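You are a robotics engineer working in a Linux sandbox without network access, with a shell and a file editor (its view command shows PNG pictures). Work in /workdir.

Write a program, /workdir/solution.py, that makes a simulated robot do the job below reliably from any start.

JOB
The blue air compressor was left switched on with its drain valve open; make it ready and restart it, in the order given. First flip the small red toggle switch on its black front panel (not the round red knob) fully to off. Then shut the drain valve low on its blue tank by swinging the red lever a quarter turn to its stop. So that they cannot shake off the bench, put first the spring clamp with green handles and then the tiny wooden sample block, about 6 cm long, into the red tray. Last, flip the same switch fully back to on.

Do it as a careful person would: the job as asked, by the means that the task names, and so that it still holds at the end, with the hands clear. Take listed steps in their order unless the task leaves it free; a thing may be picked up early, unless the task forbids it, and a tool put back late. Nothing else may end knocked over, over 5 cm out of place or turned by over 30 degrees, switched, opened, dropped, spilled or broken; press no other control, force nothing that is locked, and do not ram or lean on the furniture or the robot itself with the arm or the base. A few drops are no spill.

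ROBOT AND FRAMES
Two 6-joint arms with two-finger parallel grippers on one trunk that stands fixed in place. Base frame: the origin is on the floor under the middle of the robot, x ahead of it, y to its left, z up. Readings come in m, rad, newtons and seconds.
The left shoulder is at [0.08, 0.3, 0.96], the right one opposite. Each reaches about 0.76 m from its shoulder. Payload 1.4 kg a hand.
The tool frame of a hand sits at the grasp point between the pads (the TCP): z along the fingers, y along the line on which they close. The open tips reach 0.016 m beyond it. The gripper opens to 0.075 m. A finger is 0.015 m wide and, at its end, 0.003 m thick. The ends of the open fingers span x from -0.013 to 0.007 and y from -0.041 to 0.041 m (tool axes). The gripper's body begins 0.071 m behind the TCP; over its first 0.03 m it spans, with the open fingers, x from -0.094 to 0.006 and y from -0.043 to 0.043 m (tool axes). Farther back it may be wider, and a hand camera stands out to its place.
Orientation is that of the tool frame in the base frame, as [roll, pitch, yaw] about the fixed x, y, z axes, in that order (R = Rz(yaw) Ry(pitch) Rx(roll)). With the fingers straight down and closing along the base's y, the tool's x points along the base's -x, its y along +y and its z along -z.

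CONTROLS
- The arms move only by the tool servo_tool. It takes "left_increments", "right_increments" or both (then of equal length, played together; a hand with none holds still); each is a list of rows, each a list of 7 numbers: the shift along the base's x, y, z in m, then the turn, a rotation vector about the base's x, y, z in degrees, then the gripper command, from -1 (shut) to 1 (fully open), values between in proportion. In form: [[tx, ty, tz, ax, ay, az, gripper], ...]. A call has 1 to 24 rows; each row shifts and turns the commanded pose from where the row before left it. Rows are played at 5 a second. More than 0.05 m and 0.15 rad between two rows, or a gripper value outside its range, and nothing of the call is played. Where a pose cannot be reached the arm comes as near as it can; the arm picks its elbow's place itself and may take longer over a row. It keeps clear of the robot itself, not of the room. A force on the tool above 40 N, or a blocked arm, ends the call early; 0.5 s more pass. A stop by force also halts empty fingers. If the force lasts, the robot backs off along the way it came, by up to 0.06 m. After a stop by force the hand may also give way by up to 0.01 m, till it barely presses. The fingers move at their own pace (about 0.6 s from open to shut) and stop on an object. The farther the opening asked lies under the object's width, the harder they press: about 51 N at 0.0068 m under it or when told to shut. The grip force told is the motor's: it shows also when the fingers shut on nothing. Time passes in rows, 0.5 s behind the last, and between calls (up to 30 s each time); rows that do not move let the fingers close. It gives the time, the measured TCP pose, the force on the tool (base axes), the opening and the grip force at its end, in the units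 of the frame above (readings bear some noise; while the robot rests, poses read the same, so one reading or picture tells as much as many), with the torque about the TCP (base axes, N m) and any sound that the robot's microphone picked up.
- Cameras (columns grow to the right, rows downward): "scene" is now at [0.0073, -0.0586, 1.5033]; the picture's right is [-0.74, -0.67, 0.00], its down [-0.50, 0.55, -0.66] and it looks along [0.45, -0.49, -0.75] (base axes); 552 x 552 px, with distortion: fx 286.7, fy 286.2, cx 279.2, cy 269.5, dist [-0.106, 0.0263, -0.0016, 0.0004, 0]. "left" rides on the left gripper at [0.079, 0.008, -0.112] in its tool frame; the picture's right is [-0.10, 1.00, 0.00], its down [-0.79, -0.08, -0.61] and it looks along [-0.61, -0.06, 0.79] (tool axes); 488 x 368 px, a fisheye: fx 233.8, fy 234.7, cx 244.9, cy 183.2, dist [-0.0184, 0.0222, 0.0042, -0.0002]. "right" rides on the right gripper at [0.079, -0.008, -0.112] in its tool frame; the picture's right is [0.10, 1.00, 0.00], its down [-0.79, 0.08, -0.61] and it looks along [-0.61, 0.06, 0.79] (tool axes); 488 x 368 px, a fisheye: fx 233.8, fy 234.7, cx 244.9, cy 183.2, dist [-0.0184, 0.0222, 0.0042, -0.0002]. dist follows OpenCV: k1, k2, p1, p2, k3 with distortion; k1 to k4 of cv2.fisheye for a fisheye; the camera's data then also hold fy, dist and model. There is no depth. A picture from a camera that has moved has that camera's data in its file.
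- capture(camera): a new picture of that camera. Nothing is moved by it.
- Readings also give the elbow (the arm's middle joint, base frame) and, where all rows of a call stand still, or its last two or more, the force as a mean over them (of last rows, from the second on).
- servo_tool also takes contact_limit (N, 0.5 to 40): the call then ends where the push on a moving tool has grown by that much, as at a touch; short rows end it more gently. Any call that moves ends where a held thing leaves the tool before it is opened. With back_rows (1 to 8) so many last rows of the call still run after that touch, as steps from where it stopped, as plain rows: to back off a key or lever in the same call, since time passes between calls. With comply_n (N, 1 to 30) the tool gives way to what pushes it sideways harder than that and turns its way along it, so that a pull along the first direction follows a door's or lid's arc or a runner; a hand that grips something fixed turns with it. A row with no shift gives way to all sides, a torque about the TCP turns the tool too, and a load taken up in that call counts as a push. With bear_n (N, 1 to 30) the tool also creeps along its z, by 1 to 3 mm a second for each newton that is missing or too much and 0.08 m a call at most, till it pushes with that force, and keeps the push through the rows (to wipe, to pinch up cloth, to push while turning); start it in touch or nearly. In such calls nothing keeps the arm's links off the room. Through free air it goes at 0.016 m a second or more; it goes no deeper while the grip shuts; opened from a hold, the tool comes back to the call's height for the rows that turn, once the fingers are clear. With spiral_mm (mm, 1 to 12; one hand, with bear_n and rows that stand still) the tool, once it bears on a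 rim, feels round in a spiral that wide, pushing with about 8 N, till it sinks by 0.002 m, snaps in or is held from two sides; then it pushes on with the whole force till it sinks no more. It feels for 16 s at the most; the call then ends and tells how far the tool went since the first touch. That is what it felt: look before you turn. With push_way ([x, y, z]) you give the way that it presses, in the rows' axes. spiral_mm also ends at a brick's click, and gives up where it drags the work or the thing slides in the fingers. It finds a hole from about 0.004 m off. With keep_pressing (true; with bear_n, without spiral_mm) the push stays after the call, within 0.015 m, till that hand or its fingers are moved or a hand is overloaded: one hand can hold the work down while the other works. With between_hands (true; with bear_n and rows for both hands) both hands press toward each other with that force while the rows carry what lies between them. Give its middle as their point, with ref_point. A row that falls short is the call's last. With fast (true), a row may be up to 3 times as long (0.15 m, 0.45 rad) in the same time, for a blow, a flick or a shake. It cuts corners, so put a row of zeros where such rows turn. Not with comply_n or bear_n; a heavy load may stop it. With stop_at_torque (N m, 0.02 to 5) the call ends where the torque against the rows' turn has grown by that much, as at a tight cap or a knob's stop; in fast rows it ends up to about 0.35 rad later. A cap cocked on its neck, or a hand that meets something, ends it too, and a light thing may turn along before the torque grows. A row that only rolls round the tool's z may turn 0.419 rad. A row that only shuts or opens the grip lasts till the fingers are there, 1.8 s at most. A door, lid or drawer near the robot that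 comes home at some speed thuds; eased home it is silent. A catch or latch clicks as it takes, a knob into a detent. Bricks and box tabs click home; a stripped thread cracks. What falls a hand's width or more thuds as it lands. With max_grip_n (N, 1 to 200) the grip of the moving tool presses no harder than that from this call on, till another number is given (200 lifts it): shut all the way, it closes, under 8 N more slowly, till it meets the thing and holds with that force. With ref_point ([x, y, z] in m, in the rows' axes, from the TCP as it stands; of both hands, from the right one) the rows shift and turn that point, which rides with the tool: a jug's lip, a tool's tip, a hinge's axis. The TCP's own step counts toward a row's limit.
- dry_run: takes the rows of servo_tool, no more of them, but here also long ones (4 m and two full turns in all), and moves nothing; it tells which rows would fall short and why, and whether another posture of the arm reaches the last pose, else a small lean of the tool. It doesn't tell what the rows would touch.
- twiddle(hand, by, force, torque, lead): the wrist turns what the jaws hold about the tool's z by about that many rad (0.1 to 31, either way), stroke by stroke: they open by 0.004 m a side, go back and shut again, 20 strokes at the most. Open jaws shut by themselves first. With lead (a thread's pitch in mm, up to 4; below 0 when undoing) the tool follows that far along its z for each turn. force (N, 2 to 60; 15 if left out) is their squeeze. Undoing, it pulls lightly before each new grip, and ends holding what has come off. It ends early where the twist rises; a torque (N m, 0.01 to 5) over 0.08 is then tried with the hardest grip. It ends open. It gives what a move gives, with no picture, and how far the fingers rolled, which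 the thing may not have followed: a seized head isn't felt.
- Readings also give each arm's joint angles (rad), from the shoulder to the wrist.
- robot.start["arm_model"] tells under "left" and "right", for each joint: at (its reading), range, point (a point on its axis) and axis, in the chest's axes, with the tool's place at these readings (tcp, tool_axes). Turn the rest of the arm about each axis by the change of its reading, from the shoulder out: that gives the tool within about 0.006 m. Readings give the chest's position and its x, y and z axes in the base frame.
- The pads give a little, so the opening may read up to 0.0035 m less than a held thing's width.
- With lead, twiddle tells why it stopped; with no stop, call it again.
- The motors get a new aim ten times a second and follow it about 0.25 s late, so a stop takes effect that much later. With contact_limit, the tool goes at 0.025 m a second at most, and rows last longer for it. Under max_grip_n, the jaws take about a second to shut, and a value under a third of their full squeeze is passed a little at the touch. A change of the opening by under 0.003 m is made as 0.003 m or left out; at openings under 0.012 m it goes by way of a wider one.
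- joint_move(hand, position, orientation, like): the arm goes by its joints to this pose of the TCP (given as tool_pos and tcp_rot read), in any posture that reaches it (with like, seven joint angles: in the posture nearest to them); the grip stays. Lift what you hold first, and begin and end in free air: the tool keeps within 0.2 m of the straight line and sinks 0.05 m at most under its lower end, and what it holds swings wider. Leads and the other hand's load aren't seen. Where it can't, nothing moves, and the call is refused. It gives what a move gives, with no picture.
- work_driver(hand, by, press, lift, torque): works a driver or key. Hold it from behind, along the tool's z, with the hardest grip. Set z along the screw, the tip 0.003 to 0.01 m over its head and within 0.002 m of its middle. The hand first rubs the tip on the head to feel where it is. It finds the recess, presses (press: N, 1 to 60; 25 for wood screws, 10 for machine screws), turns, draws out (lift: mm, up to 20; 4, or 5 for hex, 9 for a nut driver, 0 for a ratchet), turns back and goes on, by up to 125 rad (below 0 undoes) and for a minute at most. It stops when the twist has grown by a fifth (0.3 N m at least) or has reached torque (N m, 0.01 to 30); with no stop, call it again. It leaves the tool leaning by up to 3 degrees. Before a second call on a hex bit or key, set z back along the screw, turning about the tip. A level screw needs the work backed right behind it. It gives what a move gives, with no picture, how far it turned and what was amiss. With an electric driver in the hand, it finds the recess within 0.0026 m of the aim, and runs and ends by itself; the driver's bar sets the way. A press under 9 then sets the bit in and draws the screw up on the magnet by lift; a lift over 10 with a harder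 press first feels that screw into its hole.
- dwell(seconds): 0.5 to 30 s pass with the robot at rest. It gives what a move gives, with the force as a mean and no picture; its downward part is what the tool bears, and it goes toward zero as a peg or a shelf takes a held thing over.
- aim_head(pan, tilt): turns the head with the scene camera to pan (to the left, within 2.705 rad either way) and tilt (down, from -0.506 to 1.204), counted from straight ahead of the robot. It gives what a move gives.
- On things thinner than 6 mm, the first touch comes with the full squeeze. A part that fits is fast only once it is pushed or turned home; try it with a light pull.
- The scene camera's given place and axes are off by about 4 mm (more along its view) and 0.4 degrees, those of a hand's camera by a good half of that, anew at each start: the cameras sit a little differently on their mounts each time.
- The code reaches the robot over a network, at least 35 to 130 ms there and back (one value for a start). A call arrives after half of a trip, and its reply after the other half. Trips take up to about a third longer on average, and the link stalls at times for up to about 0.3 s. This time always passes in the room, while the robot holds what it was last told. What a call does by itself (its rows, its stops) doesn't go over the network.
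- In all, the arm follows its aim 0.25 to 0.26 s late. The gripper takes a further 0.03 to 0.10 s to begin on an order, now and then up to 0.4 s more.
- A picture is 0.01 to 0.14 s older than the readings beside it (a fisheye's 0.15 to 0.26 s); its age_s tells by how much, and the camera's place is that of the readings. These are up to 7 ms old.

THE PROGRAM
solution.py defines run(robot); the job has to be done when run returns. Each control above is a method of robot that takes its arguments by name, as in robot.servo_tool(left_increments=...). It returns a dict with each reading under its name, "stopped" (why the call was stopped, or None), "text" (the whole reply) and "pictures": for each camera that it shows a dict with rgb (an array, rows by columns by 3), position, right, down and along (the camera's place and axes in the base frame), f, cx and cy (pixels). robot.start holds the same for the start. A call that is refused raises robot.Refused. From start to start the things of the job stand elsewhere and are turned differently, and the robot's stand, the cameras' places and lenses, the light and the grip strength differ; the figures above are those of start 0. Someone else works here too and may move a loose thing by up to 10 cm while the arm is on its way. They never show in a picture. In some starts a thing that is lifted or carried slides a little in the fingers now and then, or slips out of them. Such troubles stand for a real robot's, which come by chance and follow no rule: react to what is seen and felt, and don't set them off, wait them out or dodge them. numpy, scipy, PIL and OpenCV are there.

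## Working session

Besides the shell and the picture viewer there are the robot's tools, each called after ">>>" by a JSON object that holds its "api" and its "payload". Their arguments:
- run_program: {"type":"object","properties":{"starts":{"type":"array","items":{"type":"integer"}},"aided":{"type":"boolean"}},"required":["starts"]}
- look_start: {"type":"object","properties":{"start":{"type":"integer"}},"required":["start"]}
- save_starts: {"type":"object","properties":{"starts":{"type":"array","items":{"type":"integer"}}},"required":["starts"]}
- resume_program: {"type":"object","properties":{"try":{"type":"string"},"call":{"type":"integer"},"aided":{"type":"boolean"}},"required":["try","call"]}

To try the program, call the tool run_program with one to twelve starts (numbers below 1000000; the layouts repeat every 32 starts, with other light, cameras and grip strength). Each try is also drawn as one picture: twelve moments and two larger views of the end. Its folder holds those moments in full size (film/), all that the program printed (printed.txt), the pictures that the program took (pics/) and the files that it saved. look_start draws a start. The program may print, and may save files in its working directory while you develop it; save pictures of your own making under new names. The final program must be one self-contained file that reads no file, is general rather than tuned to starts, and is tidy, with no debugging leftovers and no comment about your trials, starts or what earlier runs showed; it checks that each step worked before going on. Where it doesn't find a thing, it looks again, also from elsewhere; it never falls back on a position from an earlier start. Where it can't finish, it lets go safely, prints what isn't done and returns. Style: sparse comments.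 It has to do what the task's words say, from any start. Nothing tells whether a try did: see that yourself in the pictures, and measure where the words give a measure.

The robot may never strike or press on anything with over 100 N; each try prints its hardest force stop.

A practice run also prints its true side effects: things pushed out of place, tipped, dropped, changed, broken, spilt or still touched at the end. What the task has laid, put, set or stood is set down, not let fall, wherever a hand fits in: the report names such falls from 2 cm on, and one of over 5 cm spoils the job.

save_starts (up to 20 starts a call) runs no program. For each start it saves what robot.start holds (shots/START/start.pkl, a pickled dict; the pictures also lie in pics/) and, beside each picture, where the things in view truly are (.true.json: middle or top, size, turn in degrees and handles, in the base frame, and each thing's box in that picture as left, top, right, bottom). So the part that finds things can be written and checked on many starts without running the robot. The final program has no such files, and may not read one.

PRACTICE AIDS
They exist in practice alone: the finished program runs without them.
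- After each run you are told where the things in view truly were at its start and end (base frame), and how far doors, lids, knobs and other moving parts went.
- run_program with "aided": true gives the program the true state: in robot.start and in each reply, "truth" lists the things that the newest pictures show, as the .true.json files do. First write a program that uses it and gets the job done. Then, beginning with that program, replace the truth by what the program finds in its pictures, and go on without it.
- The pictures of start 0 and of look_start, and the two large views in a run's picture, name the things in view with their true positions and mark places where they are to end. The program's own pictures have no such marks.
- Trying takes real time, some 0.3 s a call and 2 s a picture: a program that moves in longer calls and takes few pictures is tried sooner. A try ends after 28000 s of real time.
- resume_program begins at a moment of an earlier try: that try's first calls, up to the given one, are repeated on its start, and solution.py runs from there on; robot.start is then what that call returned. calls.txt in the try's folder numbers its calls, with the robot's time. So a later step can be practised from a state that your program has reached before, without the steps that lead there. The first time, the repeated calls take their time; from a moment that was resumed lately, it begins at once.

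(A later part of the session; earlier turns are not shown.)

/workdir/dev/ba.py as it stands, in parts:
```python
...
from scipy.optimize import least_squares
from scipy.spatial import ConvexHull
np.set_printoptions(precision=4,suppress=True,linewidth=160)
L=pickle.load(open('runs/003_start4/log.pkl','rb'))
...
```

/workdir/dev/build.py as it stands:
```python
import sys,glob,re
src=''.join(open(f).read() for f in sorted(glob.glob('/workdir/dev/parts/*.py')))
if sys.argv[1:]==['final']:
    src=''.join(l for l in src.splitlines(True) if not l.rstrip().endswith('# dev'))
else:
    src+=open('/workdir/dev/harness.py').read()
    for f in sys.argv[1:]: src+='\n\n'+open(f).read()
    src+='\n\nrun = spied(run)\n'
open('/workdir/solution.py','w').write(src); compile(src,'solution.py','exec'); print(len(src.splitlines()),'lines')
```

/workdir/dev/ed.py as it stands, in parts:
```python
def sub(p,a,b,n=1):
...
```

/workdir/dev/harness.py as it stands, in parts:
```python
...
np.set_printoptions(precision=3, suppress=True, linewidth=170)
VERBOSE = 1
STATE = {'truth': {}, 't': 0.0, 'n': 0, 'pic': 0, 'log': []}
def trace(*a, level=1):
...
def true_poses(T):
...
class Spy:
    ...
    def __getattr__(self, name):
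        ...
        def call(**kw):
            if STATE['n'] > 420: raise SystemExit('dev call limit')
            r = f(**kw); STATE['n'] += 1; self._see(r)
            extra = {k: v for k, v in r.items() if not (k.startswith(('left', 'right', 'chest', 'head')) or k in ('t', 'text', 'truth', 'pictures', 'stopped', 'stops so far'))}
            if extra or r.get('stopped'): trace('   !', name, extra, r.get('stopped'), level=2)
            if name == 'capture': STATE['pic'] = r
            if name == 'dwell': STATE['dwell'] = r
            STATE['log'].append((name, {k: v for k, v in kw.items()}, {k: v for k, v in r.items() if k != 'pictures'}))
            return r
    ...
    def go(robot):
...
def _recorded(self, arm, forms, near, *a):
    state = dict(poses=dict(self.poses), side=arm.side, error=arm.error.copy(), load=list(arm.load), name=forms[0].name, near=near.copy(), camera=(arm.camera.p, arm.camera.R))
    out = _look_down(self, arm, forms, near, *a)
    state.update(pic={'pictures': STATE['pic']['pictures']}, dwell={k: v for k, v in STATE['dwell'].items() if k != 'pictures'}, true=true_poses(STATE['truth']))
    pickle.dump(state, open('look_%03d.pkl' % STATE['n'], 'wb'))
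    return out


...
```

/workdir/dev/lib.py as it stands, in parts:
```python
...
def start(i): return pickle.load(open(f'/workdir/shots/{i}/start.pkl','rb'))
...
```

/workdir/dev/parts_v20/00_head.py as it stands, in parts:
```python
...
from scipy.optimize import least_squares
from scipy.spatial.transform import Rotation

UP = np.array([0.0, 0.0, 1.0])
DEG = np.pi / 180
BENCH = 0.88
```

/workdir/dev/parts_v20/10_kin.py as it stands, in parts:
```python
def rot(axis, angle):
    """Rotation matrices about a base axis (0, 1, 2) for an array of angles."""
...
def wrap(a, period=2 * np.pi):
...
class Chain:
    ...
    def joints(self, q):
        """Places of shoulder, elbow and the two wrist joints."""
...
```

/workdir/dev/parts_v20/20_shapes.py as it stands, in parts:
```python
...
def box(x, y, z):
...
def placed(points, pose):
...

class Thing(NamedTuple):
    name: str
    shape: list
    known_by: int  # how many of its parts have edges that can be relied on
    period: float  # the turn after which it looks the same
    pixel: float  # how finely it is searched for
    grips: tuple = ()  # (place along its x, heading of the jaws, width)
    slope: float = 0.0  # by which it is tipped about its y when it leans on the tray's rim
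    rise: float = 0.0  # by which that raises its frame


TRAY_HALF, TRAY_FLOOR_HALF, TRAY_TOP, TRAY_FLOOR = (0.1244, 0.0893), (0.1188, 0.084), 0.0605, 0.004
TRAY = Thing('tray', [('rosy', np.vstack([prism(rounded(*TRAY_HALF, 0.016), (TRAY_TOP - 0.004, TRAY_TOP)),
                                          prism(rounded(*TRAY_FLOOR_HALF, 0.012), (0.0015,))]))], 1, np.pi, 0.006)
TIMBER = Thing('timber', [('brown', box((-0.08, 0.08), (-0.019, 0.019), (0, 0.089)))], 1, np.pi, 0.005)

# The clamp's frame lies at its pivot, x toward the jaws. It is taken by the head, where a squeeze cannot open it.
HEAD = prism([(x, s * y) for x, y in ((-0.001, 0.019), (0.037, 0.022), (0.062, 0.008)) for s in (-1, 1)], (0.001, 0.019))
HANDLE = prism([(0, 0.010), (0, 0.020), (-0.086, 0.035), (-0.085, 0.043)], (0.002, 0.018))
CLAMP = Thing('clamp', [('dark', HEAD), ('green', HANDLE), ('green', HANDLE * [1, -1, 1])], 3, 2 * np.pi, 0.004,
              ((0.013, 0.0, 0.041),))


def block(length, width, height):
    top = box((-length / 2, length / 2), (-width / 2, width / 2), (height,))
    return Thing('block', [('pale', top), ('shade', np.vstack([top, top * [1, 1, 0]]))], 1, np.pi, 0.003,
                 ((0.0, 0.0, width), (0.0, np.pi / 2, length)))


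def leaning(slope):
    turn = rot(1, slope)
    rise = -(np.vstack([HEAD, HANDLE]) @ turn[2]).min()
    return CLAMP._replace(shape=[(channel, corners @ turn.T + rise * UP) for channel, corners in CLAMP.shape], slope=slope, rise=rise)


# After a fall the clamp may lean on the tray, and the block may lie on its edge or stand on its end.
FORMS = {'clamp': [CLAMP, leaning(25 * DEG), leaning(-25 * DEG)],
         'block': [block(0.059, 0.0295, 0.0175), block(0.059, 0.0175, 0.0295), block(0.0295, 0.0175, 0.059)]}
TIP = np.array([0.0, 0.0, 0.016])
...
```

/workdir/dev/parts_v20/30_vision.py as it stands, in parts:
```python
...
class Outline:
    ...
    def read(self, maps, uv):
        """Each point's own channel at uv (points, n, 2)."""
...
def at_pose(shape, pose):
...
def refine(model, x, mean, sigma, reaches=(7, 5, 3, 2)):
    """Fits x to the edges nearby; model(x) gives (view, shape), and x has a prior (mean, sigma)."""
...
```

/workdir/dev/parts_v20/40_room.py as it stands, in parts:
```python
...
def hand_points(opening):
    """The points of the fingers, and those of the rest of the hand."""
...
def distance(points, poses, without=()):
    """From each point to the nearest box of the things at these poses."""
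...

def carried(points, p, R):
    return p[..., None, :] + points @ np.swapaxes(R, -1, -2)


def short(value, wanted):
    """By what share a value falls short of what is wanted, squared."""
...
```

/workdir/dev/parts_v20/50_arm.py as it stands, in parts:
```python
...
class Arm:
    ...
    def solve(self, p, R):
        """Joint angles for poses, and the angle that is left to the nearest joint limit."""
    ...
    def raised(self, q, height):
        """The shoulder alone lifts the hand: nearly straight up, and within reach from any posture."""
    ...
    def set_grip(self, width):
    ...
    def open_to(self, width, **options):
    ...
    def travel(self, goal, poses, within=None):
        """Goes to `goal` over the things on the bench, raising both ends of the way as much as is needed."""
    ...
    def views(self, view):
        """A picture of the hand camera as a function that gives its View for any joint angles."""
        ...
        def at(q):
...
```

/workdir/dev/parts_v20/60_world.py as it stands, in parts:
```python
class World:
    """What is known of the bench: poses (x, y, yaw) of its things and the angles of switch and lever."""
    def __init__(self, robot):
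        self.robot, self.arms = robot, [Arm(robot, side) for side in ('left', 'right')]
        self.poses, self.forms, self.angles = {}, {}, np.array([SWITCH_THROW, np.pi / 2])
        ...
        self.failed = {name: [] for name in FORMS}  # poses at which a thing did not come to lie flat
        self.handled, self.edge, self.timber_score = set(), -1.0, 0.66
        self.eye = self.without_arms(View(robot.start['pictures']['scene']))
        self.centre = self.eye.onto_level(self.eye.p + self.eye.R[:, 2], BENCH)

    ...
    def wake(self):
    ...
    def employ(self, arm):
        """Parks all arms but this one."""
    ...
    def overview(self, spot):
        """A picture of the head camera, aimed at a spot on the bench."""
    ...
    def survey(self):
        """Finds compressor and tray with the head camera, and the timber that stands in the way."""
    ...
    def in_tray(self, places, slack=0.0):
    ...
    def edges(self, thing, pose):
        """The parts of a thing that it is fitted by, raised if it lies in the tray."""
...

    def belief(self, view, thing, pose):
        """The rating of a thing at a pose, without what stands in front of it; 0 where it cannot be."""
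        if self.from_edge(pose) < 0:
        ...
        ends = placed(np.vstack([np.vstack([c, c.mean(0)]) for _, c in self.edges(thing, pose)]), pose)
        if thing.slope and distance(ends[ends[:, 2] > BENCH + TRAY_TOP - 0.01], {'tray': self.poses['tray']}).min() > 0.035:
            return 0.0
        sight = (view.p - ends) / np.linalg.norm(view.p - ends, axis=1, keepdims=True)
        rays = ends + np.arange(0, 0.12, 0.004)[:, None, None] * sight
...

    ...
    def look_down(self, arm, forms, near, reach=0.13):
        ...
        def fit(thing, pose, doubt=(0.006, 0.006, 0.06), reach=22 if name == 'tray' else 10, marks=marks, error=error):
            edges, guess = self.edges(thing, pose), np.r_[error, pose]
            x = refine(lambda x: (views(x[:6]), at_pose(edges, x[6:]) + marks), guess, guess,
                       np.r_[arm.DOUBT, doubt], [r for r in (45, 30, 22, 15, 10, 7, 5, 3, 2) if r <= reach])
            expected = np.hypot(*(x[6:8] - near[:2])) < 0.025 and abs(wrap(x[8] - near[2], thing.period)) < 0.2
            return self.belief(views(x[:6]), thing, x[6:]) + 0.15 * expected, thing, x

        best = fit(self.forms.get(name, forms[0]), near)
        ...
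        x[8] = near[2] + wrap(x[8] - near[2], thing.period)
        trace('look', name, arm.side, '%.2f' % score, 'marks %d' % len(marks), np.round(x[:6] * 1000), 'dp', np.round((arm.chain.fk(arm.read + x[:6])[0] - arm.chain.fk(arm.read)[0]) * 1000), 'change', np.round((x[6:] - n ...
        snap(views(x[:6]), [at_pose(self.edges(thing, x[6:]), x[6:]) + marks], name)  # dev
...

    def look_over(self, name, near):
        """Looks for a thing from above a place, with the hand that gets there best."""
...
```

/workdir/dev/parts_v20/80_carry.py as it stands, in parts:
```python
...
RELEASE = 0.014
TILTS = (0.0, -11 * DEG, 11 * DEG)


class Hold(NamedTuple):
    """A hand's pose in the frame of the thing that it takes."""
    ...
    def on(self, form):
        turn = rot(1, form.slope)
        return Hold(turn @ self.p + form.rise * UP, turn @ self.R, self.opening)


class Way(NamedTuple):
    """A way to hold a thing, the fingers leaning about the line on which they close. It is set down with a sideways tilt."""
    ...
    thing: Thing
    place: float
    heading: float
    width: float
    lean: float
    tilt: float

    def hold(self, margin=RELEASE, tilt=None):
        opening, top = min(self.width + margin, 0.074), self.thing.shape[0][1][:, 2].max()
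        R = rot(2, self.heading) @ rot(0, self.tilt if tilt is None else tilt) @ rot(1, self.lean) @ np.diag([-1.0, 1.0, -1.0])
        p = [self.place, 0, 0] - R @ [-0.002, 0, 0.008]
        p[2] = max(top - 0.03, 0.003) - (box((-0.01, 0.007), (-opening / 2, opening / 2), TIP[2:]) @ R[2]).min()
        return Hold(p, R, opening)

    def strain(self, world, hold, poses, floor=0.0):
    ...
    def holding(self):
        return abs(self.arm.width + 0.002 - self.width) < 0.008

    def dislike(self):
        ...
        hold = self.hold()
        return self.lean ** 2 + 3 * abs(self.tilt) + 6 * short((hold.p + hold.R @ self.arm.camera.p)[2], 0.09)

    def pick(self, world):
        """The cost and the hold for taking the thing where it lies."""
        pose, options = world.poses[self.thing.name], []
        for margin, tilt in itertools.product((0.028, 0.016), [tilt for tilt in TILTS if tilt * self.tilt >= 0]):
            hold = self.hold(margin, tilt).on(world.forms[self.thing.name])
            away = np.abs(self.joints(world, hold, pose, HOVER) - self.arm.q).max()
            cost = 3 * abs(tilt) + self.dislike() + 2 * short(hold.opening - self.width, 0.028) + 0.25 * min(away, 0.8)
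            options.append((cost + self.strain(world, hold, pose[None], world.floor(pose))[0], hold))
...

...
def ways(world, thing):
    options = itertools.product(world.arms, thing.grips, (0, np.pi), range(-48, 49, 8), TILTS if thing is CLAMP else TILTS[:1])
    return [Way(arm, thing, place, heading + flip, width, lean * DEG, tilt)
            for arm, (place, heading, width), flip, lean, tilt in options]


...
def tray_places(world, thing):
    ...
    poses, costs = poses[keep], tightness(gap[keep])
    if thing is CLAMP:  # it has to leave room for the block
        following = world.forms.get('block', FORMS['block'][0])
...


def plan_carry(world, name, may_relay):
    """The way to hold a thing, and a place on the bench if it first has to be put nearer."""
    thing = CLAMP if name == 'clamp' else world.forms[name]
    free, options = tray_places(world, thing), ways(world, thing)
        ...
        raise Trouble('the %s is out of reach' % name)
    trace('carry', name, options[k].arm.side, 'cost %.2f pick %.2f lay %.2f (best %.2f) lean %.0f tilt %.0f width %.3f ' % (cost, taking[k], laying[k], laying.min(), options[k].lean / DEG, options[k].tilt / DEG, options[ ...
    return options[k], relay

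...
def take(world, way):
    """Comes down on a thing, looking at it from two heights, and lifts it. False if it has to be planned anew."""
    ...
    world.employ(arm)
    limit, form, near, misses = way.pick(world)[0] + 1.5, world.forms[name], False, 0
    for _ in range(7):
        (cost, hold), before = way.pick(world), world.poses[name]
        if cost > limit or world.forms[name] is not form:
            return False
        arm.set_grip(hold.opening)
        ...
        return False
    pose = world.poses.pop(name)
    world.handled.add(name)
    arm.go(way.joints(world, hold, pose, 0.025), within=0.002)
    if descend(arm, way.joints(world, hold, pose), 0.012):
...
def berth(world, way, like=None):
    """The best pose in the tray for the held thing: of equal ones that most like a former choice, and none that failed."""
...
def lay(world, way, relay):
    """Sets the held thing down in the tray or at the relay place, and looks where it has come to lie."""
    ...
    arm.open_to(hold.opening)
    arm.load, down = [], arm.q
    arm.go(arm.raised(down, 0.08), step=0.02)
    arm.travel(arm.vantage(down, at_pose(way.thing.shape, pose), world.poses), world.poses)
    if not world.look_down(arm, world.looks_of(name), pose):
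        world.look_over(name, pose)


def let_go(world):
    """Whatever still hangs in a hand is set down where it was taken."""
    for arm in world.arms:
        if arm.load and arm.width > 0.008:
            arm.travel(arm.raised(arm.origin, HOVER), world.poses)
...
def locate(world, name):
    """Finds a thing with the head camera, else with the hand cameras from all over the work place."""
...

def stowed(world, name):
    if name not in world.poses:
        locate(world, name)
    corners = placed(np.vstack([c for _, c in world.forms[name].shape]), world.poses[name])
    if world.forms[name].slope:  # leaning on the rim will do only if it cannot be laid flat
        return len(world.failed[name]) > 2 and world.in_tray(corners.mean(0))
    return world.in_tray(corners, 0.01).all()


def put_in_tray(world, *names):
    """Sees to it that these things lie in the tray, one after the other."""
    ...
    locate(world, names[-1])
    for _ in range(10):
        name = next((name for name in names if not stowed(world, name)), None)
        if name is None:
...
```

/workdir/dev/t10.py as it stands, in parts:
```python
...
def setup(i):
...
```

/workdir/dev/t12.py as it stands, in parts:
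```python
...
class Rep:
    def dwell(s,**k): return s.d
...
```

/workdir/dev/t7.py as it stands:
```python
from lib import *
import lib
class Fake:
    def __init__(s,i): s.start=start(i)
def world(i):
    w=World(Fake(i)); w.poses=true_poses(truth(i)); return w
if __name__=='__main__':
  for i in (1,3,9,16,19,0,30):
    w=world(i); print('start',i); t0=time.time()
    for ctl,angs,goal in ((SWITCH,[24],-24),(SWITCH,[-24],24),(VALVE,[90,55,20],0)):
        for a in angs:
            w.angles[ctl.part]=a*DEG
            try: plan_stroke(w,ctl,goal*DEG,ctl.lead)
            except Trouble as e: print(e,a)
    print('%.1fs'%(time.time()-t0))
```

View /tmp/a.png

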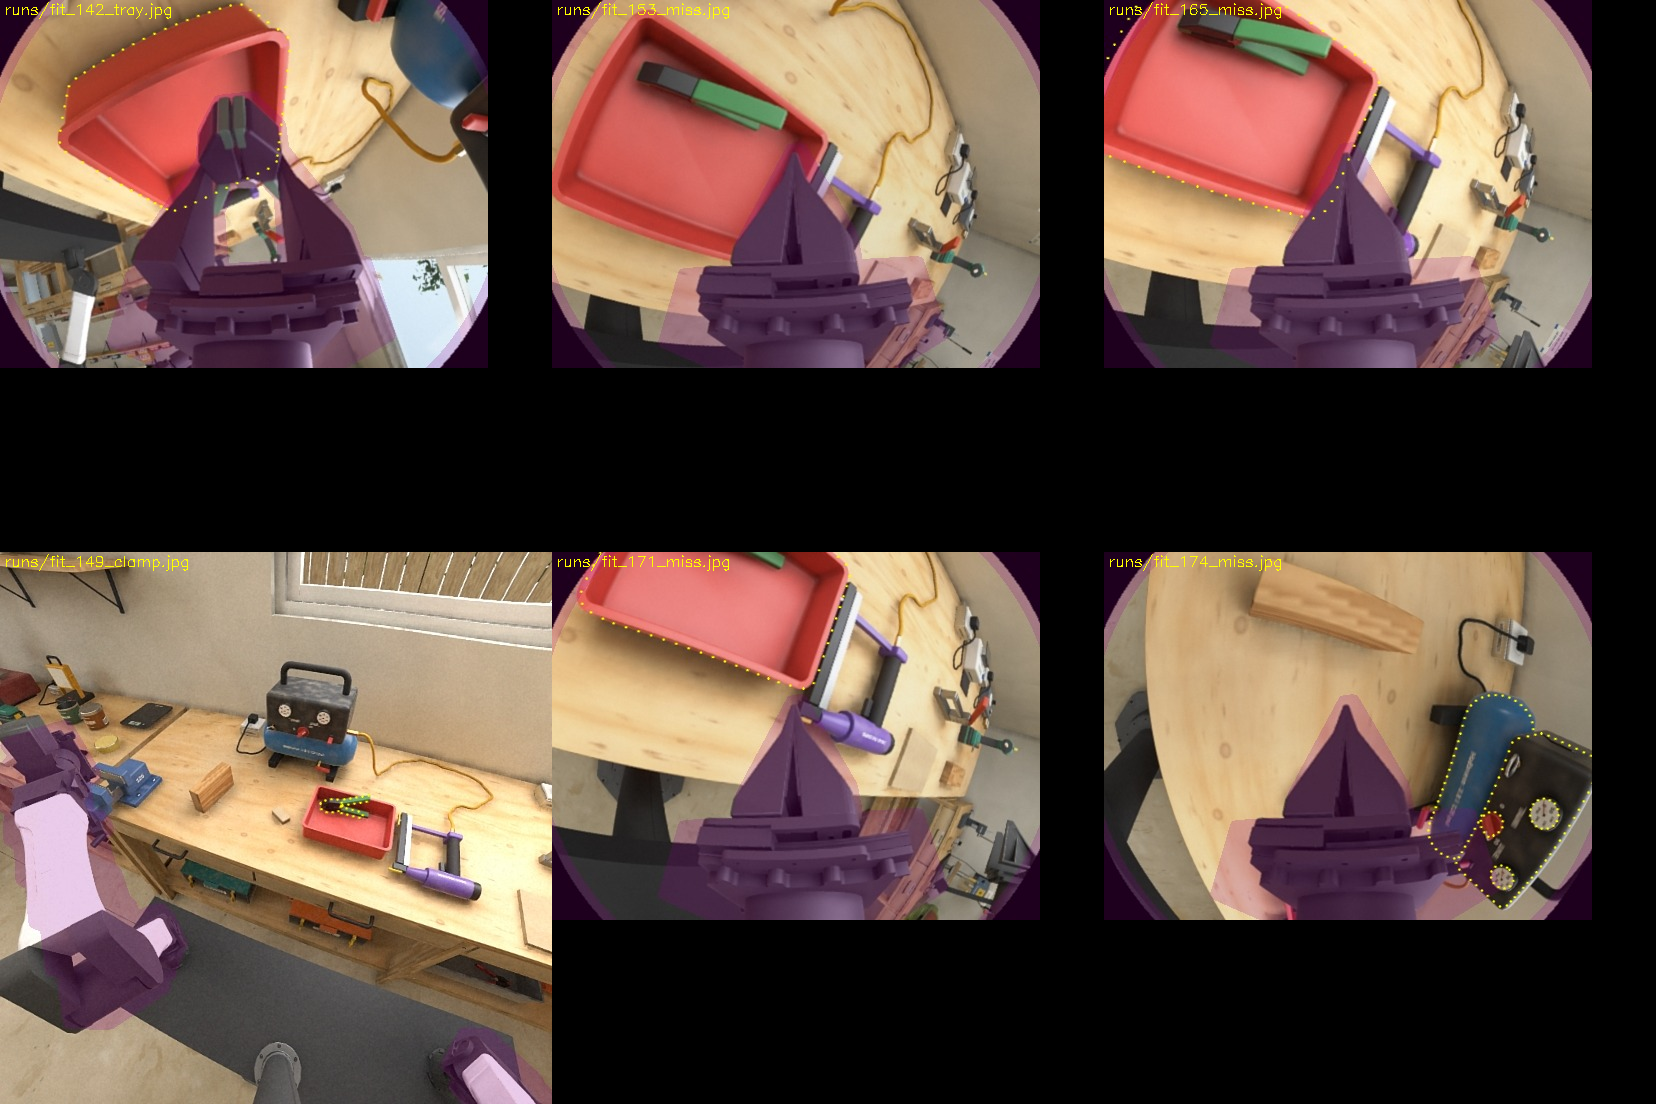

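```bash
cd /workdir/dev; cat ed.py; cat > e1.py <<'E'
from ed import sub
sub('00_head', "from scipy.spatial.transform", "from scipy.spatial import ConvexHull\nfrom scipy.spatial.transform")
sub('20_shapes', """class Thing(NamedTuple):""", """class Grip(NamedTuple):
    middle: tuple
    heading: float
    width: float
    dislike: float = 0.0


class Thing(NamedTuple):""")
sub('20_shapes', """    grips: tuple = ()  # (place along its x, heading of the jaws, width)
    slope: float = 0.0  # by which it is tipped about its y when it leans on the tray's rim
    rise: float = 0.0  # by which that raises its frame
""", """    grips: tuple = ()
    tip: tuple = ()  # slope, roll and rise of a thing that leans on another
    upright: tuple = ()  # that thing as it would lie on its own

    def level(self):
        return self.upright or self

    def tipped(self, tip):
        if not len(tip):
            return self
        shape = [(channel, corners @ tipping(tip).T + tip[2] * UP) for channel, corners in self.level().shape]
        return self._replace(shape=shape, tip=tuple(tip), upright=self.level())

    def corners(self):
        return np.vstack([corners for _, corners in self.shape])


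def tipping(tip):
    return rot(1, tip[0]) @ rot(0, tip[1])
""")
sub('20_shapes', "# The clamp's frame lies at its pivot, x toward the jaws. It is taken by the head, where a squeeze cannot open it.",
 "# The clamp's frame lies at its pivot, x toward the jaws. It is taken by the head or by one handle, so that it stays shut.")
sub('20_shapes', """              ((0.013, 0.0, 0.041),))
""", """              (Grip((0.013, 0, 0.01), 0.0, 0.041),
               *(Grip((-0.047, s * 0.028, 0.01), -s * 15.5 * DEG, 0.009, 1.5) for s in (-1, 1))))
CLAMP_ON_EDGE = CLAMP._replace(
    shape=[(channel, corners - [0.002, -0.01, 0]) for channel, corners in CLAMP.tipped((9.8 * DEG, np.pi / 2, 0.028)).shape],
    grips=(Grip((0.016, 0, 0.026), 0.0, 0.019), Grip((-0.035, 0, 0.055), 0.0, 0.016)))
""")
sub('20_shapes', """    return Thing('block', [('pale', top), ('shade', np.vstack([top, top * [1, 1, 0]]))], 1, np.pi, 0.003,
                 ((0.0, 0.0, width), (0.0, np.pi / 2, length)))


def leaning(slope):
    turn = rot(1, slope)
    rise = -(np.vstack([HEAD, HANDLE]) @ turn[2]).min()
    return CLAMP._replace(shape=[(channel, corners @ turn.T + rise * UP) for channel, corners in CLAMP.shape], slope=slope, rise=rise)


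# After a fall the clamp may lean on the tray, and the block may lie on its edge or stand on its end.
FORMS = {'clamp': [CLAMP, leaning(25 * DEG), leaning(-25 * DEG)],""", """    middle = (0, 0, max(height - 0.023, 0.01))
    return Thing('block', [('pale', top), ('shade', np.vstack([top, top * [1, 1, 0]]))], 1, np.pi, 0.003,
                 (Grip(middle, 0.0, width), Grip(middle, np.pi / 2, length)))


def leaning(slope, roll):
    return CLAMP.tipped((slope * DEG, roll * DEG, -CLAMP.tipped((slope * DEG, roll * DEG, 0)).corners()[:, 2].min()))


# After a fall the clamp may stand on its edge or lean on the tray, and the block may lie on its edge or stand on its end.
FORMS = {'clamp': [CLAMP, CLAMP_ON_EDGE, leaning(25, 0), leaning(-25, 0), leaning(0, 40), leaning(0, -40)],""")
sub('40_room', """def carried(points""", """def clearance(points, shape):
    \"\"\"About how far the nearest of these points lies outside a shape.\"\"\"
    faces = [ConvexHull(corners, qhull_options='QJ').equations for _, corners in shape]
    return min((points @ planes[:, :3].T + planes[:, 3]).max(1).min() for planes in faces)


def carried(points""")
sub('80_carry', """        turn = rot(1, form.slope)
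        return Hold(turn @ self.p + form.rise * UP, turn @ self.R, self.opening)
""", """        tip = form.tip or (0, 0, 0)
        return Hold(tipping(tip) @ self.p + tip[2] * UP, tipping(tip) @ self.R, self.opening)
""")
sub('80_carry', """    place: float
    heading: float
    width: float
    lean""", """    grip: Grip
    heading: float
    lean""")
sub('80_carry', """        opening, top = min(self.width + margin, 0.074), self.thing.shape[0][1][:, 2].max()
""", """        opening = min(self.grip.width + margin, 0.074)
""")
sub('80_carry', """        p = [self.place, 0, 0] - R @ [-0.002, 0, 0.008]
        p[2] = max(top - 0.03, 0.003) - (box((-0.01, 0.007), (-opening / 2, opening / 2), TIP[2:]) @ R[2]).min()
        return Hold(p, R, opening)
""", """        p = -R @ [-0.002, 0, 0.008]
        p[2] = -0.007 - (box((-0.01, 0.007), (-opening / 2, opening / 2), TIP[2:]) @ R[2]).min()
        return Hold(p + self.grip.middle, R, opening)

    def fits(self):
        \"\"\"Whether the hand keeps clear of those parts of the thing that it does not take.\"\"\"
        def gap(margin, part):
            hold = self.hold(margin, 0.0)
            return clearance(carried(hand_points(hold.opening)[part], hold.p, hold.R), self.thing.shape)
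        return gap(0.028, 1) > 0.008 and gap(0.028, 0) > 0.003 and gap(0.004, 0) > -0.002
""")
sub('80_carry', "return abs(self.arm.width + 0.002 - self.width) < 0.008", "return self.arm.width > 0.003 and abs(self.arm.width + 0.002 - self.grip.width) < 0.008")
sub('80_carry', "return self.lean ** 2 + 3 * abs(self.tilt) + 6 * short((hold.p + hold.R @ self.arm.camera.p)[2], 0.09)",
   "camera = hold.p + hold.R @ self.arm.camera.p\n        return self.grip.dislike + self.lean ** 2 + 3 * abs(self.tilt) + 6 * short(camera[2], 0.09)")
sub('80_carry', "[tilt for tilt in TILTS if tilt * self.tilt >= 0]", "[tilt for tilt in tilts(self.grip) if tilt * self.tilt >= 0]")
sub('80_carry', "hold.opening - self.width", "hold.opening - self.grip.width")
sub('80_carry', """TILTS = (0.0, -11 * DEG, 11 * DEG)
""", """

def tilts(grip):
    return (0.0,) if grip.dislike else (0.0, -11 * DEG, 11 * DEG)
""")
sub('80_carry', """    options = itertools.product(world.arms, thing.grips, (0, np.pi), range(-48, 49, 8), TILTS if thing is CLAMP else TILTS[:1])
    return [Way(arm, thing, place, heading + flip, width, lean * DEG, tilt)
            for arm, (place, heading, width), flip, lean, tilt in options]
""", """    options = [Way(arm, thing, grip, grip.heading + flip, lean * DEG, 0.0)
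               for arm, grip, flip, lean in itertools.product(world.arms, thing.grips, (0, np.pi), range(-48, 49, 8))]
    return [way._replace(tilt=tilt) for way in options if way.fits() for tilt in (tilts(way.grip) if thing is CLAMP else [0.0])]
""")
sub('80_carry', "    if thing is CLAMP:  # it has", "    if thing.name == 'clamp':  # it has")
sub('80_carry', "thing = CLAMP if name == 'clamp' else world.forms[name]", "thing = world.forms[name].level()")
sub('80_carry', "options[k].width), 'RELAY'", "options[k].grip.width), 'RELAY'")
sub('80_carry', """    limit, form, near, misses = way.pick(world)[0] + 1.5, world.forms[name], False, 0
    for _ in range(7):
        (cost, hold), before = way.pick(world), world.poses[name]
        if cost > limit or world.forms[name] is not form:
""", """    limit, near, misses = way.pick(world)[0] + 1.5, False, 0
    for _ in range(7):
        (cost, hold), form, before = way.pick(world), world.forms[name], world.poses[name]
        if cost > limit or form.level() is not way.thing:
""")
sub('80_carry', """    pose = world.poses.pop(name)
    world.handled.add(name)
""", """    (cost, hold), form = way.pick(world), world.forms[name]
    if cost > limit or form.level() is not way.thing:
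        return False
    pose = world.poses.pop(name)
    world.handled.add(name)
    world.laid.discard(name)
    arm.set_grip(hold.opening)
""")
sub('80_carry', """    arm.load, down = [], arm.q
""", """    arm.load, down = [], arm.q
    world.laid.add(name)
""")
sub('80_carry', """        world.look_over(name, pose)

""", """        world.look_over(name, pose)
    if world.forms[name].tip:
        world.failed[name].append(pose)

""")
sub('80_carry', "arm.load and arm.width > 0.008", "arm.load and arm.width > 0.003")
sub('80_carry', """    corners = placed(np.vstack([c for _, c in world.forms[name].shape]), world.poses[name])
    if world.forms[name].slope:  # leaning on the rim will do only if it cannot be laid flat
        return len(world.failed[name]) > 2 and world.in_tray(corners.mean(0))
    return world.in_tray(corners, 0.01).all()
""", """    corners = placed(world.forms[name].corners(), world.poses[name])
    if world.mended[name] > 3:  # it cannot be taken up again, and has to stay as it is
        return world.in_tray(corners.mean(0))
    return name in world.laid and not world.forms[name].tip and world.in_tray(corners, 0.01).all()
""")
sub('80_carry', """def stowed(world, name):
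""", """def stowed(world, name):
    \"\"\"Whether a thing has been set down in the tray, not fallen into it, and lies there without leaning.\"\"\"
""")
sub('80_carry', """        if world.forms[name].slope:
            world.failed[name].append(world.poses[name])
""", """        world.mended[name] += world.in_tray(world.poses[name])
""")
sub('80_carry', "for _ in range(10):\n        name = next", "for _ in range(14):\n        name = next")
sub('60_world', """        self.handled, self.edge, self.timber_score = set(), -1.0, 0.66
""", """        self.mended = dict.fromkeys(FORMS, 0)  # how often a thing in the tray was to be taken up again
        self.handled, self.laid, self.edge, self.timber_score = set(), set(), -1.0, 0.66
""")
sub('60_world', """        if thing.slope and distance(ends[ends[:, 2] > BENCH + TRAY_TOP - 0.01], {'tray': self.poses['tray']}).min() > 0.035:
            return 0.0
""", """        if thing.tip and not self.propped(thing, pose):
            return 0.0
""")
sub('60_world', """    def belief(self""", """    def propped(self, thing, pose):
        \"\"\"Whether a thing could rest in a tipped pose: it touches something, and is not in the bench or high above it.\"\"\"
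        corners = placed(thing.corners(), pose)
        points = np.linspace(corners[:, None], corners[None], 5).reshape(-1, 3)
        return -0.012 < corners[:, 2].min() - BENCH < TRAY_TOP + 0.012 and distance(points, self.poses, [thing.name]).min() < 0.015

    def belief(self""")
sub('60_world', """            edges, guess = self.edges(thing, pose), np.r_[error, pose]
            x = refine(lambda x: (views(x[:6]), at_pose(edges, x[6:]) + marks), guess, guess,
                       np.r_[arm.DOUBT, doubt], [r for r in (45, 30, 22, 15, 10, 7, 5, 3, 2) if r <= reach])
            expected = np.hypot(*(x[6:8] - near[:2])) < 0.025 and abs(wrap(x[8] - near[2], thing.period)) < 0.2
            return self.belief(views(x[:6]), thing, x[6:]) + 0.15 * expected, thing, x
""", """            guess, doubt = np.r_[error, pose, thing.tip], np.r_[arm.DOUBT, doubt, (0.3, 0.3, 0.02)[:len(thing.tip)]]
            x = refine(lambda x: (views(x[:6]), at_pose(self.edges(thing.tipped(x[9:]), pose), x[6:9]) + marks),
                       guess, guess, doubt, [r for r in (45, 30, 22, 15, 10, 7, 5, 3, 2) if r <= reach])
            thing, x = thing.tipped(x[9:]), x[:9]
            expected = np.hypot(*(x[6:8] - near[:2])) < 0.025 and abs(wrap(x[8] - near[2], thing.period)) < 0.2
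            return self.belief(views(x[:6]), thing, x[6:]) + 0.15 * expected, thing, x
""")
sub('60_world', "'%.2f' % score, 'marks %d'", "'%.2f' % score, np.round(np.array(thing.tip) * [57, 57, 1000][:len(thing.tip)]), 'EDGE' * (thing is CLAMP_ON_EDGE), 'marks %d'")
E
python e1.py; cat > t47.py <<'E'
from t10 import *
w=setup(2)
for th in (CLAMP,CLAMP_ON_EDGE,*FORMS['block']):
    print(th.name, np.round(th.corners().min(0),3), np.round(th.corners().max(0),3))
    for g in th.grips:
        for flip in (0,np.pi):
            print('  ',g.middle,g.width,flip>0,[l for l in range(-48,49,8) if Way(w.arms[0],th,g,g.heading+flip,l*DEG,0.0).fits()])
E
python t47.py
```

```text
def sub(p,a,b,n=1):
    p='/workdir/dev/parts/'+p+'.py'
    s=open(p).read(); assert s.count(a)==n,(p,a,s.count(a)); open(p,'w').write(s.replace(a,b))
clamp [-0.086 -0.043  0.001] [0.062 0.043 0.019]
   (0.013, 0, 0.01) 0.041 False [-48, -40, -32, -24, -16, -8, 0, 8, 16, 24, 32, 40, 48]
   (0.013, 0, 0.01) 0.041 True [-48, -40, -32, -24, -16, -8, 0, 8, 16, 24]
   (-0.047, -0.028, 0.01) 0.009 False [-48, -40, -32, -24, -16, -8, 0, 8, 16, 24]
   (-0.047, -0.028, 0.01) 0.009 True [-48, -40, -32, -24, -16, -8, 0, 8, 16, 24, 32, 40, 48]
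   (-0.047, 0.028, 0.01) 0.009 False [-48, -40, -32, -24, -16, -8, 0, 8, 16, 24]
   (-0.047, 0.028, 0.01) 0.009 True [-48, -40, -32, -24, -16, -8, 0, 8, 16, 24, 32, 40, 48]
clamp [-0.093 -0.009  0.   ] [0.06  0.009 0.085]
   (0.016, 0, 0.026) 0.019 False [-40, -32, -24, -16, -8, 0, 8, 16, 24, 32, 40, 48]
   (0.016, 0, 0.026) 0.019 True [-48, -40, -32, -24, -16, -8, 0, 8]
   (-0.035, 0, 0.055) 0.016 False [-48, -40, -32, -24, -16, -8, 0, 8, 16, 24, 32, 40, 48]
   (-0.035, 0, 0.055) 0.016 True [-48, -40, -32, -24, -16, -8, 0, 8, 16, 24, 32, 40, 48]
block [-0.03  -0.015  0.   ] [0.03  0.015 0.018]
   (0, 0, 0.01) 0.0295 False []
   (0, 0, 0.01) 0.0295 True []
   (0, 0, 0.01) 0.059 False []
   (0, 0, 0.01) 0.059 True []
block [-0.03  -0.009  0.   ] [0.03  0.009 0.03 ]
   (0, 0, 0.01) 0.0175 False [0]
   (0, 0, 0.01) 0.0175 True [0]
   (0, 0, 0.01) 0.059 False [0]
   (0, 0, 0.01) 0.059 True [0]
block [-0.015 -0.009  0.   ] [0.015 0.009 0.059]
   (0, 0, 0.036) 0.0175 False [-8, 0]
   (0, 0, 0.036) 0.0175 True [-8, 0]
   (0, 0, 0.036) 0.0295 False [-8, 0]
   (0, 0, 0.036) 0.0295 True [-8, 0]
```

```bash
cd /workdir/dev; cat > e1.py <<'E'
from ed import sub
sub('40_room', "[ConvexHull(corners, qhull_options='QJ').equations for _, corners in shape]", "[ConvexHull(corners).equations for _, corners in shape if np.ptp(corners[:, 2])]")
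sub('80_carry', """    world.laid.add(name)
""", """    world.laid.add(name)
    world.forms[name] = way.thing
""")
E
python e1.py; python t47.py | tail -15; sed -i 's/lean %.0f\/%.0f.%(n\[0\],way.arm.side\[0\],way.pick(w)\[0\],way.lean\/DEG,way.tilt\/DEG)/lean %.0f\/%.0f w%.0f'"'"'%(n[0],way.arm.side[0],way.pick(w)[0],way.lean\/DEG,way.tilt\/DEG,way.grip.width*1000)/' t10.py; (python t10.py "range(0,16)" > /tmp/o1.txt &  python t10.py "range(16,32)" > /tmp/o2.txt; wait); cat /tmp/o1.txt /tmp/o2.txt
```

```text
block [-0.03  -0.015  0.   ] [0.03  0.015 0.018]
   (0, 0, 0.01) 0.0295 False [-48, -40, -32, -24, -16, -8, 0, 8, 16, 24, 32, 40, 48]
   (0, 0, 0.01) 0.0295 True [-48, -40, -32, -24, -16, -8, 0, 8, 16, 24, 32, 40, 48]
   (0, 0, 0.01) 0.059 False [-48, -40, -32, -24, -16, -8, 0, 8, 16, 24, 32, 40, 48]
   (0, 0, 0.01) 0.059 True [-48, -40, -32, -24, -16, -8, 0, 8, 16, 24, 32, 40, 48]
block [-0.03  -0.009  0.   ] [0.03  0.009 0.03 ]
   (0, 0, 0.01) 0.0175 False [-48, -40, -32, -24, -16, -8, 0, 8, 16, 24, 32, 40, 48]
   (0, 0, 0.01) 0.0175 True [-48, -40, -32, -24, -16, -8, 0, 8, 16, 24, 32, 40, 48]
   (0, 0, 0.01) 0.059 False [-48, -40, -32, -24, -16, -8, 0, 8, 16, 24, 32, 40, 48]
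   (0, 0, 0.01) 0.059 True [-48, -40, -32, -24, -16, -8, 0, 8, 16, 24, 32, 40, 48]
block [-0.015 -0.009  0.   ] [0.015 0.009 0.059]
   (0, 0, 0.036) 0.0175 False [-48, -40, -32, -24, -16, -8, 0, 8, 16, 24, 32, 40, 48]
   (0, 0, 0.036) 0.0175 True [-48, -40, -32, -24, -16, -8, 0, 8, 16, 24, 32, 40, 48]
   (0, 0, 0.036) 0.0295 False [-48, -40, -32, -24, -16, -8, 0, 8, 16, 24, 32, 40, 48]
   (0, 0, 0.036) 0.0295 True [-48, -40, -32, -24, -16, -8, 0, 8, 16, 24, 32, 40, 48]
0  | c r pick 0.3 lean 8/0 w41 gap 20 f 12 r 23 | b r pick 0.2 lean 8/0 w30 gap 20 f 12 r 31 look 0.29 12.4s
1  | c l pick 1.2 lean -32/11 w41 gap 30 f 34 r 34 | b l pick 0.7 lean -16/0 w59 gap 14 f 11 r 27 look 0.59 9.9s
2  | c r pick 1.9 lean -32/-11 w41 gap 23 f 29 r 28 | b r pick 1.2 lean -8/0 w59 gap 21 f 16 r 33 look 0.41 9.6s
3  | c r pick 1.8 lean -32/11 w41 gap 22 f 11 r 23 | b r pick 0.8 lean -24/0 w59 gap 24 f 16 r 25 look 0.41 9.7s
4  | c l pick 1.9 lean -40/11 w41 gap 23 f 28 r 26 | b l pick 0.9 lean -24/0 w59 gap 21 f 7 r 22 look 0.47 10.4s
5  | c l pick 1.9 lean -24/0 w9 gap 20 f 15 r 22 | b l pick 1.5 lean -32/0 w30 gap 19 f 6 r 17 look 0.59 8.6s
6  | c l pick 1.9 lean -24/0 w9 gap 23 f 32 r 26 | b r pick 2.5 lean -8/0 w59 gap 21 f 19 r 33 look 0.40 12.7s
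7  | c l pick 0.8 lean 0/-11 w41 gap 25 f 20 r 25 | b l pick 0.4 lean -24/0 w30 gap 18 f 6 r 23 look 0.35 8.0s
8  | c l pick 0.2 lean -8/0 w41 RELAY | c r pick 0.9 lean -16/-11 w41 gap 21 f 32 r 40 | b r pick 0.7 lean -8/0 w59 gap 21 f 20 r 33 look 0.41 15.5s
9  | c r pick 1.0 lean -24/-11 w41 gap 22 f 15 r 32 | b r pick 0.2 lean -8/0 w30 gap 20 f 11 r 29 look 0.29 11.0s
10  | c r pick 0.2 lean -8/0 w41 gap 23 f 21 r 36 | b r pick 1.1 lean -32/0 w30 RELAY | b r pick 0.6 lean 0/0 w59 gap 21 f 16 r 41 look 0.33 15.7s
11  | c l pick 1.9 lean -24/0 w9 gap 20 f 15 r 22 | b r pick 1.1 lean -24/0 w30 gap 19 f 13 r 22 look 0.59 10.1s
12  | c l pick 0.9 lean -24/-11 w41 gap 20 f 10 r 29 | b l pick 0.5 lean -24/0 w30 gap 19 f 15 r 25 look 0.35 8.3s
13  | c r pick 1.5 lean -24/11 w41 gap 20 f 16 r 23 | b r pick 3.0 lean -24/0 w30 gap 19 f 13 r 22 look 0.29 12.0s
14  | c r pick 2.0 lean -24/0 w9 gap 20 f 15 r 22 | b r pick 0.2 lean -8/0 w30 gap 19 f 15 r 30 look 0.41 11.3s
15  | c r pick 1.5 lean -32/-11 w41 gap 21 f 29 r 17 | b r pick 0.7 lean -8/0 w59 gap 21 f 19 r 33 look 0.41 11.8s
16  | c r pick 0.3 lean -16/0 w41 gap 23 f 21 r 34 | b r pick 0.7 lean -16/0 w59 gap 21 f 13 r 27 look 0.13 12.3s
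17  | c l pick 0.8 lean 0/11 w41 gap 20 f 13 r 41 | b l pick 0.7 lean -32/0 w30 gap 28 f 16 r 20 look 0.29 10.7s
18  | c r pick 1.9 lean -24/0 w9 gap 28 f 24 r 23 | b r pick 0.7 lean -8/0 w59 gap 21 f 15 r 33 look 0.26 13.5s
19  | c r pick 1.9 lean -24/0 w9 gap 20 f 32 r 26 | b r pick 0.2 lean 8/0 w30 gap 22 f 12 r 31 look 0.26 13.4s
20  | c l pick 1.9 lean -24/0 w9 gap 20 f 15 r 22 | b r pick 0.9 lean -24/0 w30 gap 19 f 13 r 22 look 0.59 10.6s
21  | c l pick 0.2 lean -8/0 w41 RELAY | c r pick 0.3 lean -16/0 w41 gap 23 f 21 r 34 | b r pick 0.9 lean 0/0 w59 gap 21 f 10 r 39 look 0.26 19.9s
22  | c r pick 2.3 lean -32/0 w9 gap 20 f 29 r 19 | b r pick 0.4 lean -24/0 w30 gap 18 f 13 r 22 look 0.41 10.6s
23  | c r pick 1.5 lean -24/-11 w41 gap 22 f 15 r 32 | b r pick 0.2 lean -8/0 w30 gap 20 f 11 r 29 look 0.26 10.7s
24  | c r pick 1.0 lean -24/11 w41 gap 20 f 16 r 23 | b r pick 0.9 lean -16/0 w30 gap 21 f 13 r 27 look 0.28 11.0s
25  | c l pick 0.3 lean -16/0 w41 RELAY | c r pick 1.0 lean -24/-11 w41 gap 23 f 31 r 31 | b r pick 0.7 lean -8/0 w59 gap 21 f 13 r 33 look 0.41 16.5s
26  | c l pick 2.2 lean -32/0 w9 gap 20 f 29 r 19 | b l pick 1.1 lean -32/0 w59 gap 20 f 14 r 17 look 0.59 9.7s
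27  | c l pick 0.7 lean 24/0 w41 RELAY | c r pick 0.8 lean 0/-11 w41 gap 20 f 18 r 28 | b r pick 0.4 lean -24/0 w30 gap 19 f 13 r 22 look 0.29 16.8s
28  | c l pick 0.4 lean -24/0 w41 RELAY | c r pick 0.9 lean -16/-11 w41 gap 23 f 32 r 38 | b r pick 0.7 lean -8/0 w59 gap 21 f 8 r 33 look 0.41 17.1s
29  | c l pick 0.8 lean 0/0 w41 RELAY | c l pick 1.9 lean -24/0 w9 gap 20 f 15 r 22 | b r pick 0.4 lean -24/0 w30 gap 19 f 13 r 22 look 0.59 16.8s
30  | c l pick 0.4 lean -24/0 w41 RELAY | c r pick 0.8 lean -8/-11 w41 gap 20 f 16 r 41 | b r pick 0.9 lean -16/0 w30 gap 21 f 13 r 27 look 0.41 16.7s
31  | c l pick 0.5 lean -24/0 w41 RELAY | c r pick 1.0 lean -24/-11 w41 gap 20 f 13 r 19 | b r pick 1.4 lean -32/0 w59 gap 24 f 16 r 17 look 0.32 14.9s
```

```bash
cd /workdir; cat > dev/exp_drop.py <<'E'
LIMIT[0] = 200


def run(robot):
    world = World(robot); world.wake(); world.survey()
    rng = np.random.default_rng(int(robot.start['pictures']['scene']['rgb'].sum()))
    for k in range(6):
        if 'clamp' not in world.poses: locate(world, 'clamp')
        way, relay = plan_carry(world, 'clamp', True)
        if take(world, way):
            if relay is None: break
            lay(world, way, relay)
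        let_go(world)
    arm, pose = way.arm, berth(world, way)
    while True:
        p = pose + rng.uniform(-1, 1, 3) * [0.08, 0.1, 0.6]
        if arm.solve(*way.hold().at(p))[1] > 0.05: break
    arm.travel(way.joints(world, way.hold(), p, 0.11), world.poses)
    arm.open_to(0.075); arm.load = []
    robot.dwell(seconds=1)
    arm.go(arm.raised(arm.q, 0.05))
    world.employ(None); world.overview(world.centre)
    t = STATE['truth']['spring clamp']
    trace('DROPPED', t['centre'], t['yaw'], t['tilt'], t['foot_top_z'])
    try:
        put_in_tray(world, 'clamp')
        print('mended', world.mended)
    except Trouble as e:
        print('FAILED', e)
    world.employ(None)
E
sed -i "s/if STATE\['n'\] > 420:/if STATE['n'] > LIMIT[0]:/; s/^VERBOSE = 1/VERBOSE = 1\nLIMIT = [420]/" dev/harness.py
python - <<'E'
s=open('/workdir/dev/harness.py').read()
s=s.replace("name=forms[0].name, near=near.copy(),","name=forms[0].name, near=near.copy(), edge=self.edge, angles=self.angles.copy(), forms={k: (v.level() is CLAMP_ON_EDGE, v.tip) for k, v in self.forms.items()},")
s=s.replace("true=true_poses(STATE['truth']))","true=true_poses(STATE['truth']), clamp=STATE['truth'].get('spring clamp'))")
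open('/workdir/dev/harness.py','w').write(s)
E
python dev/build.py dev/exp_drop.py
```

```text
1727 lines
```

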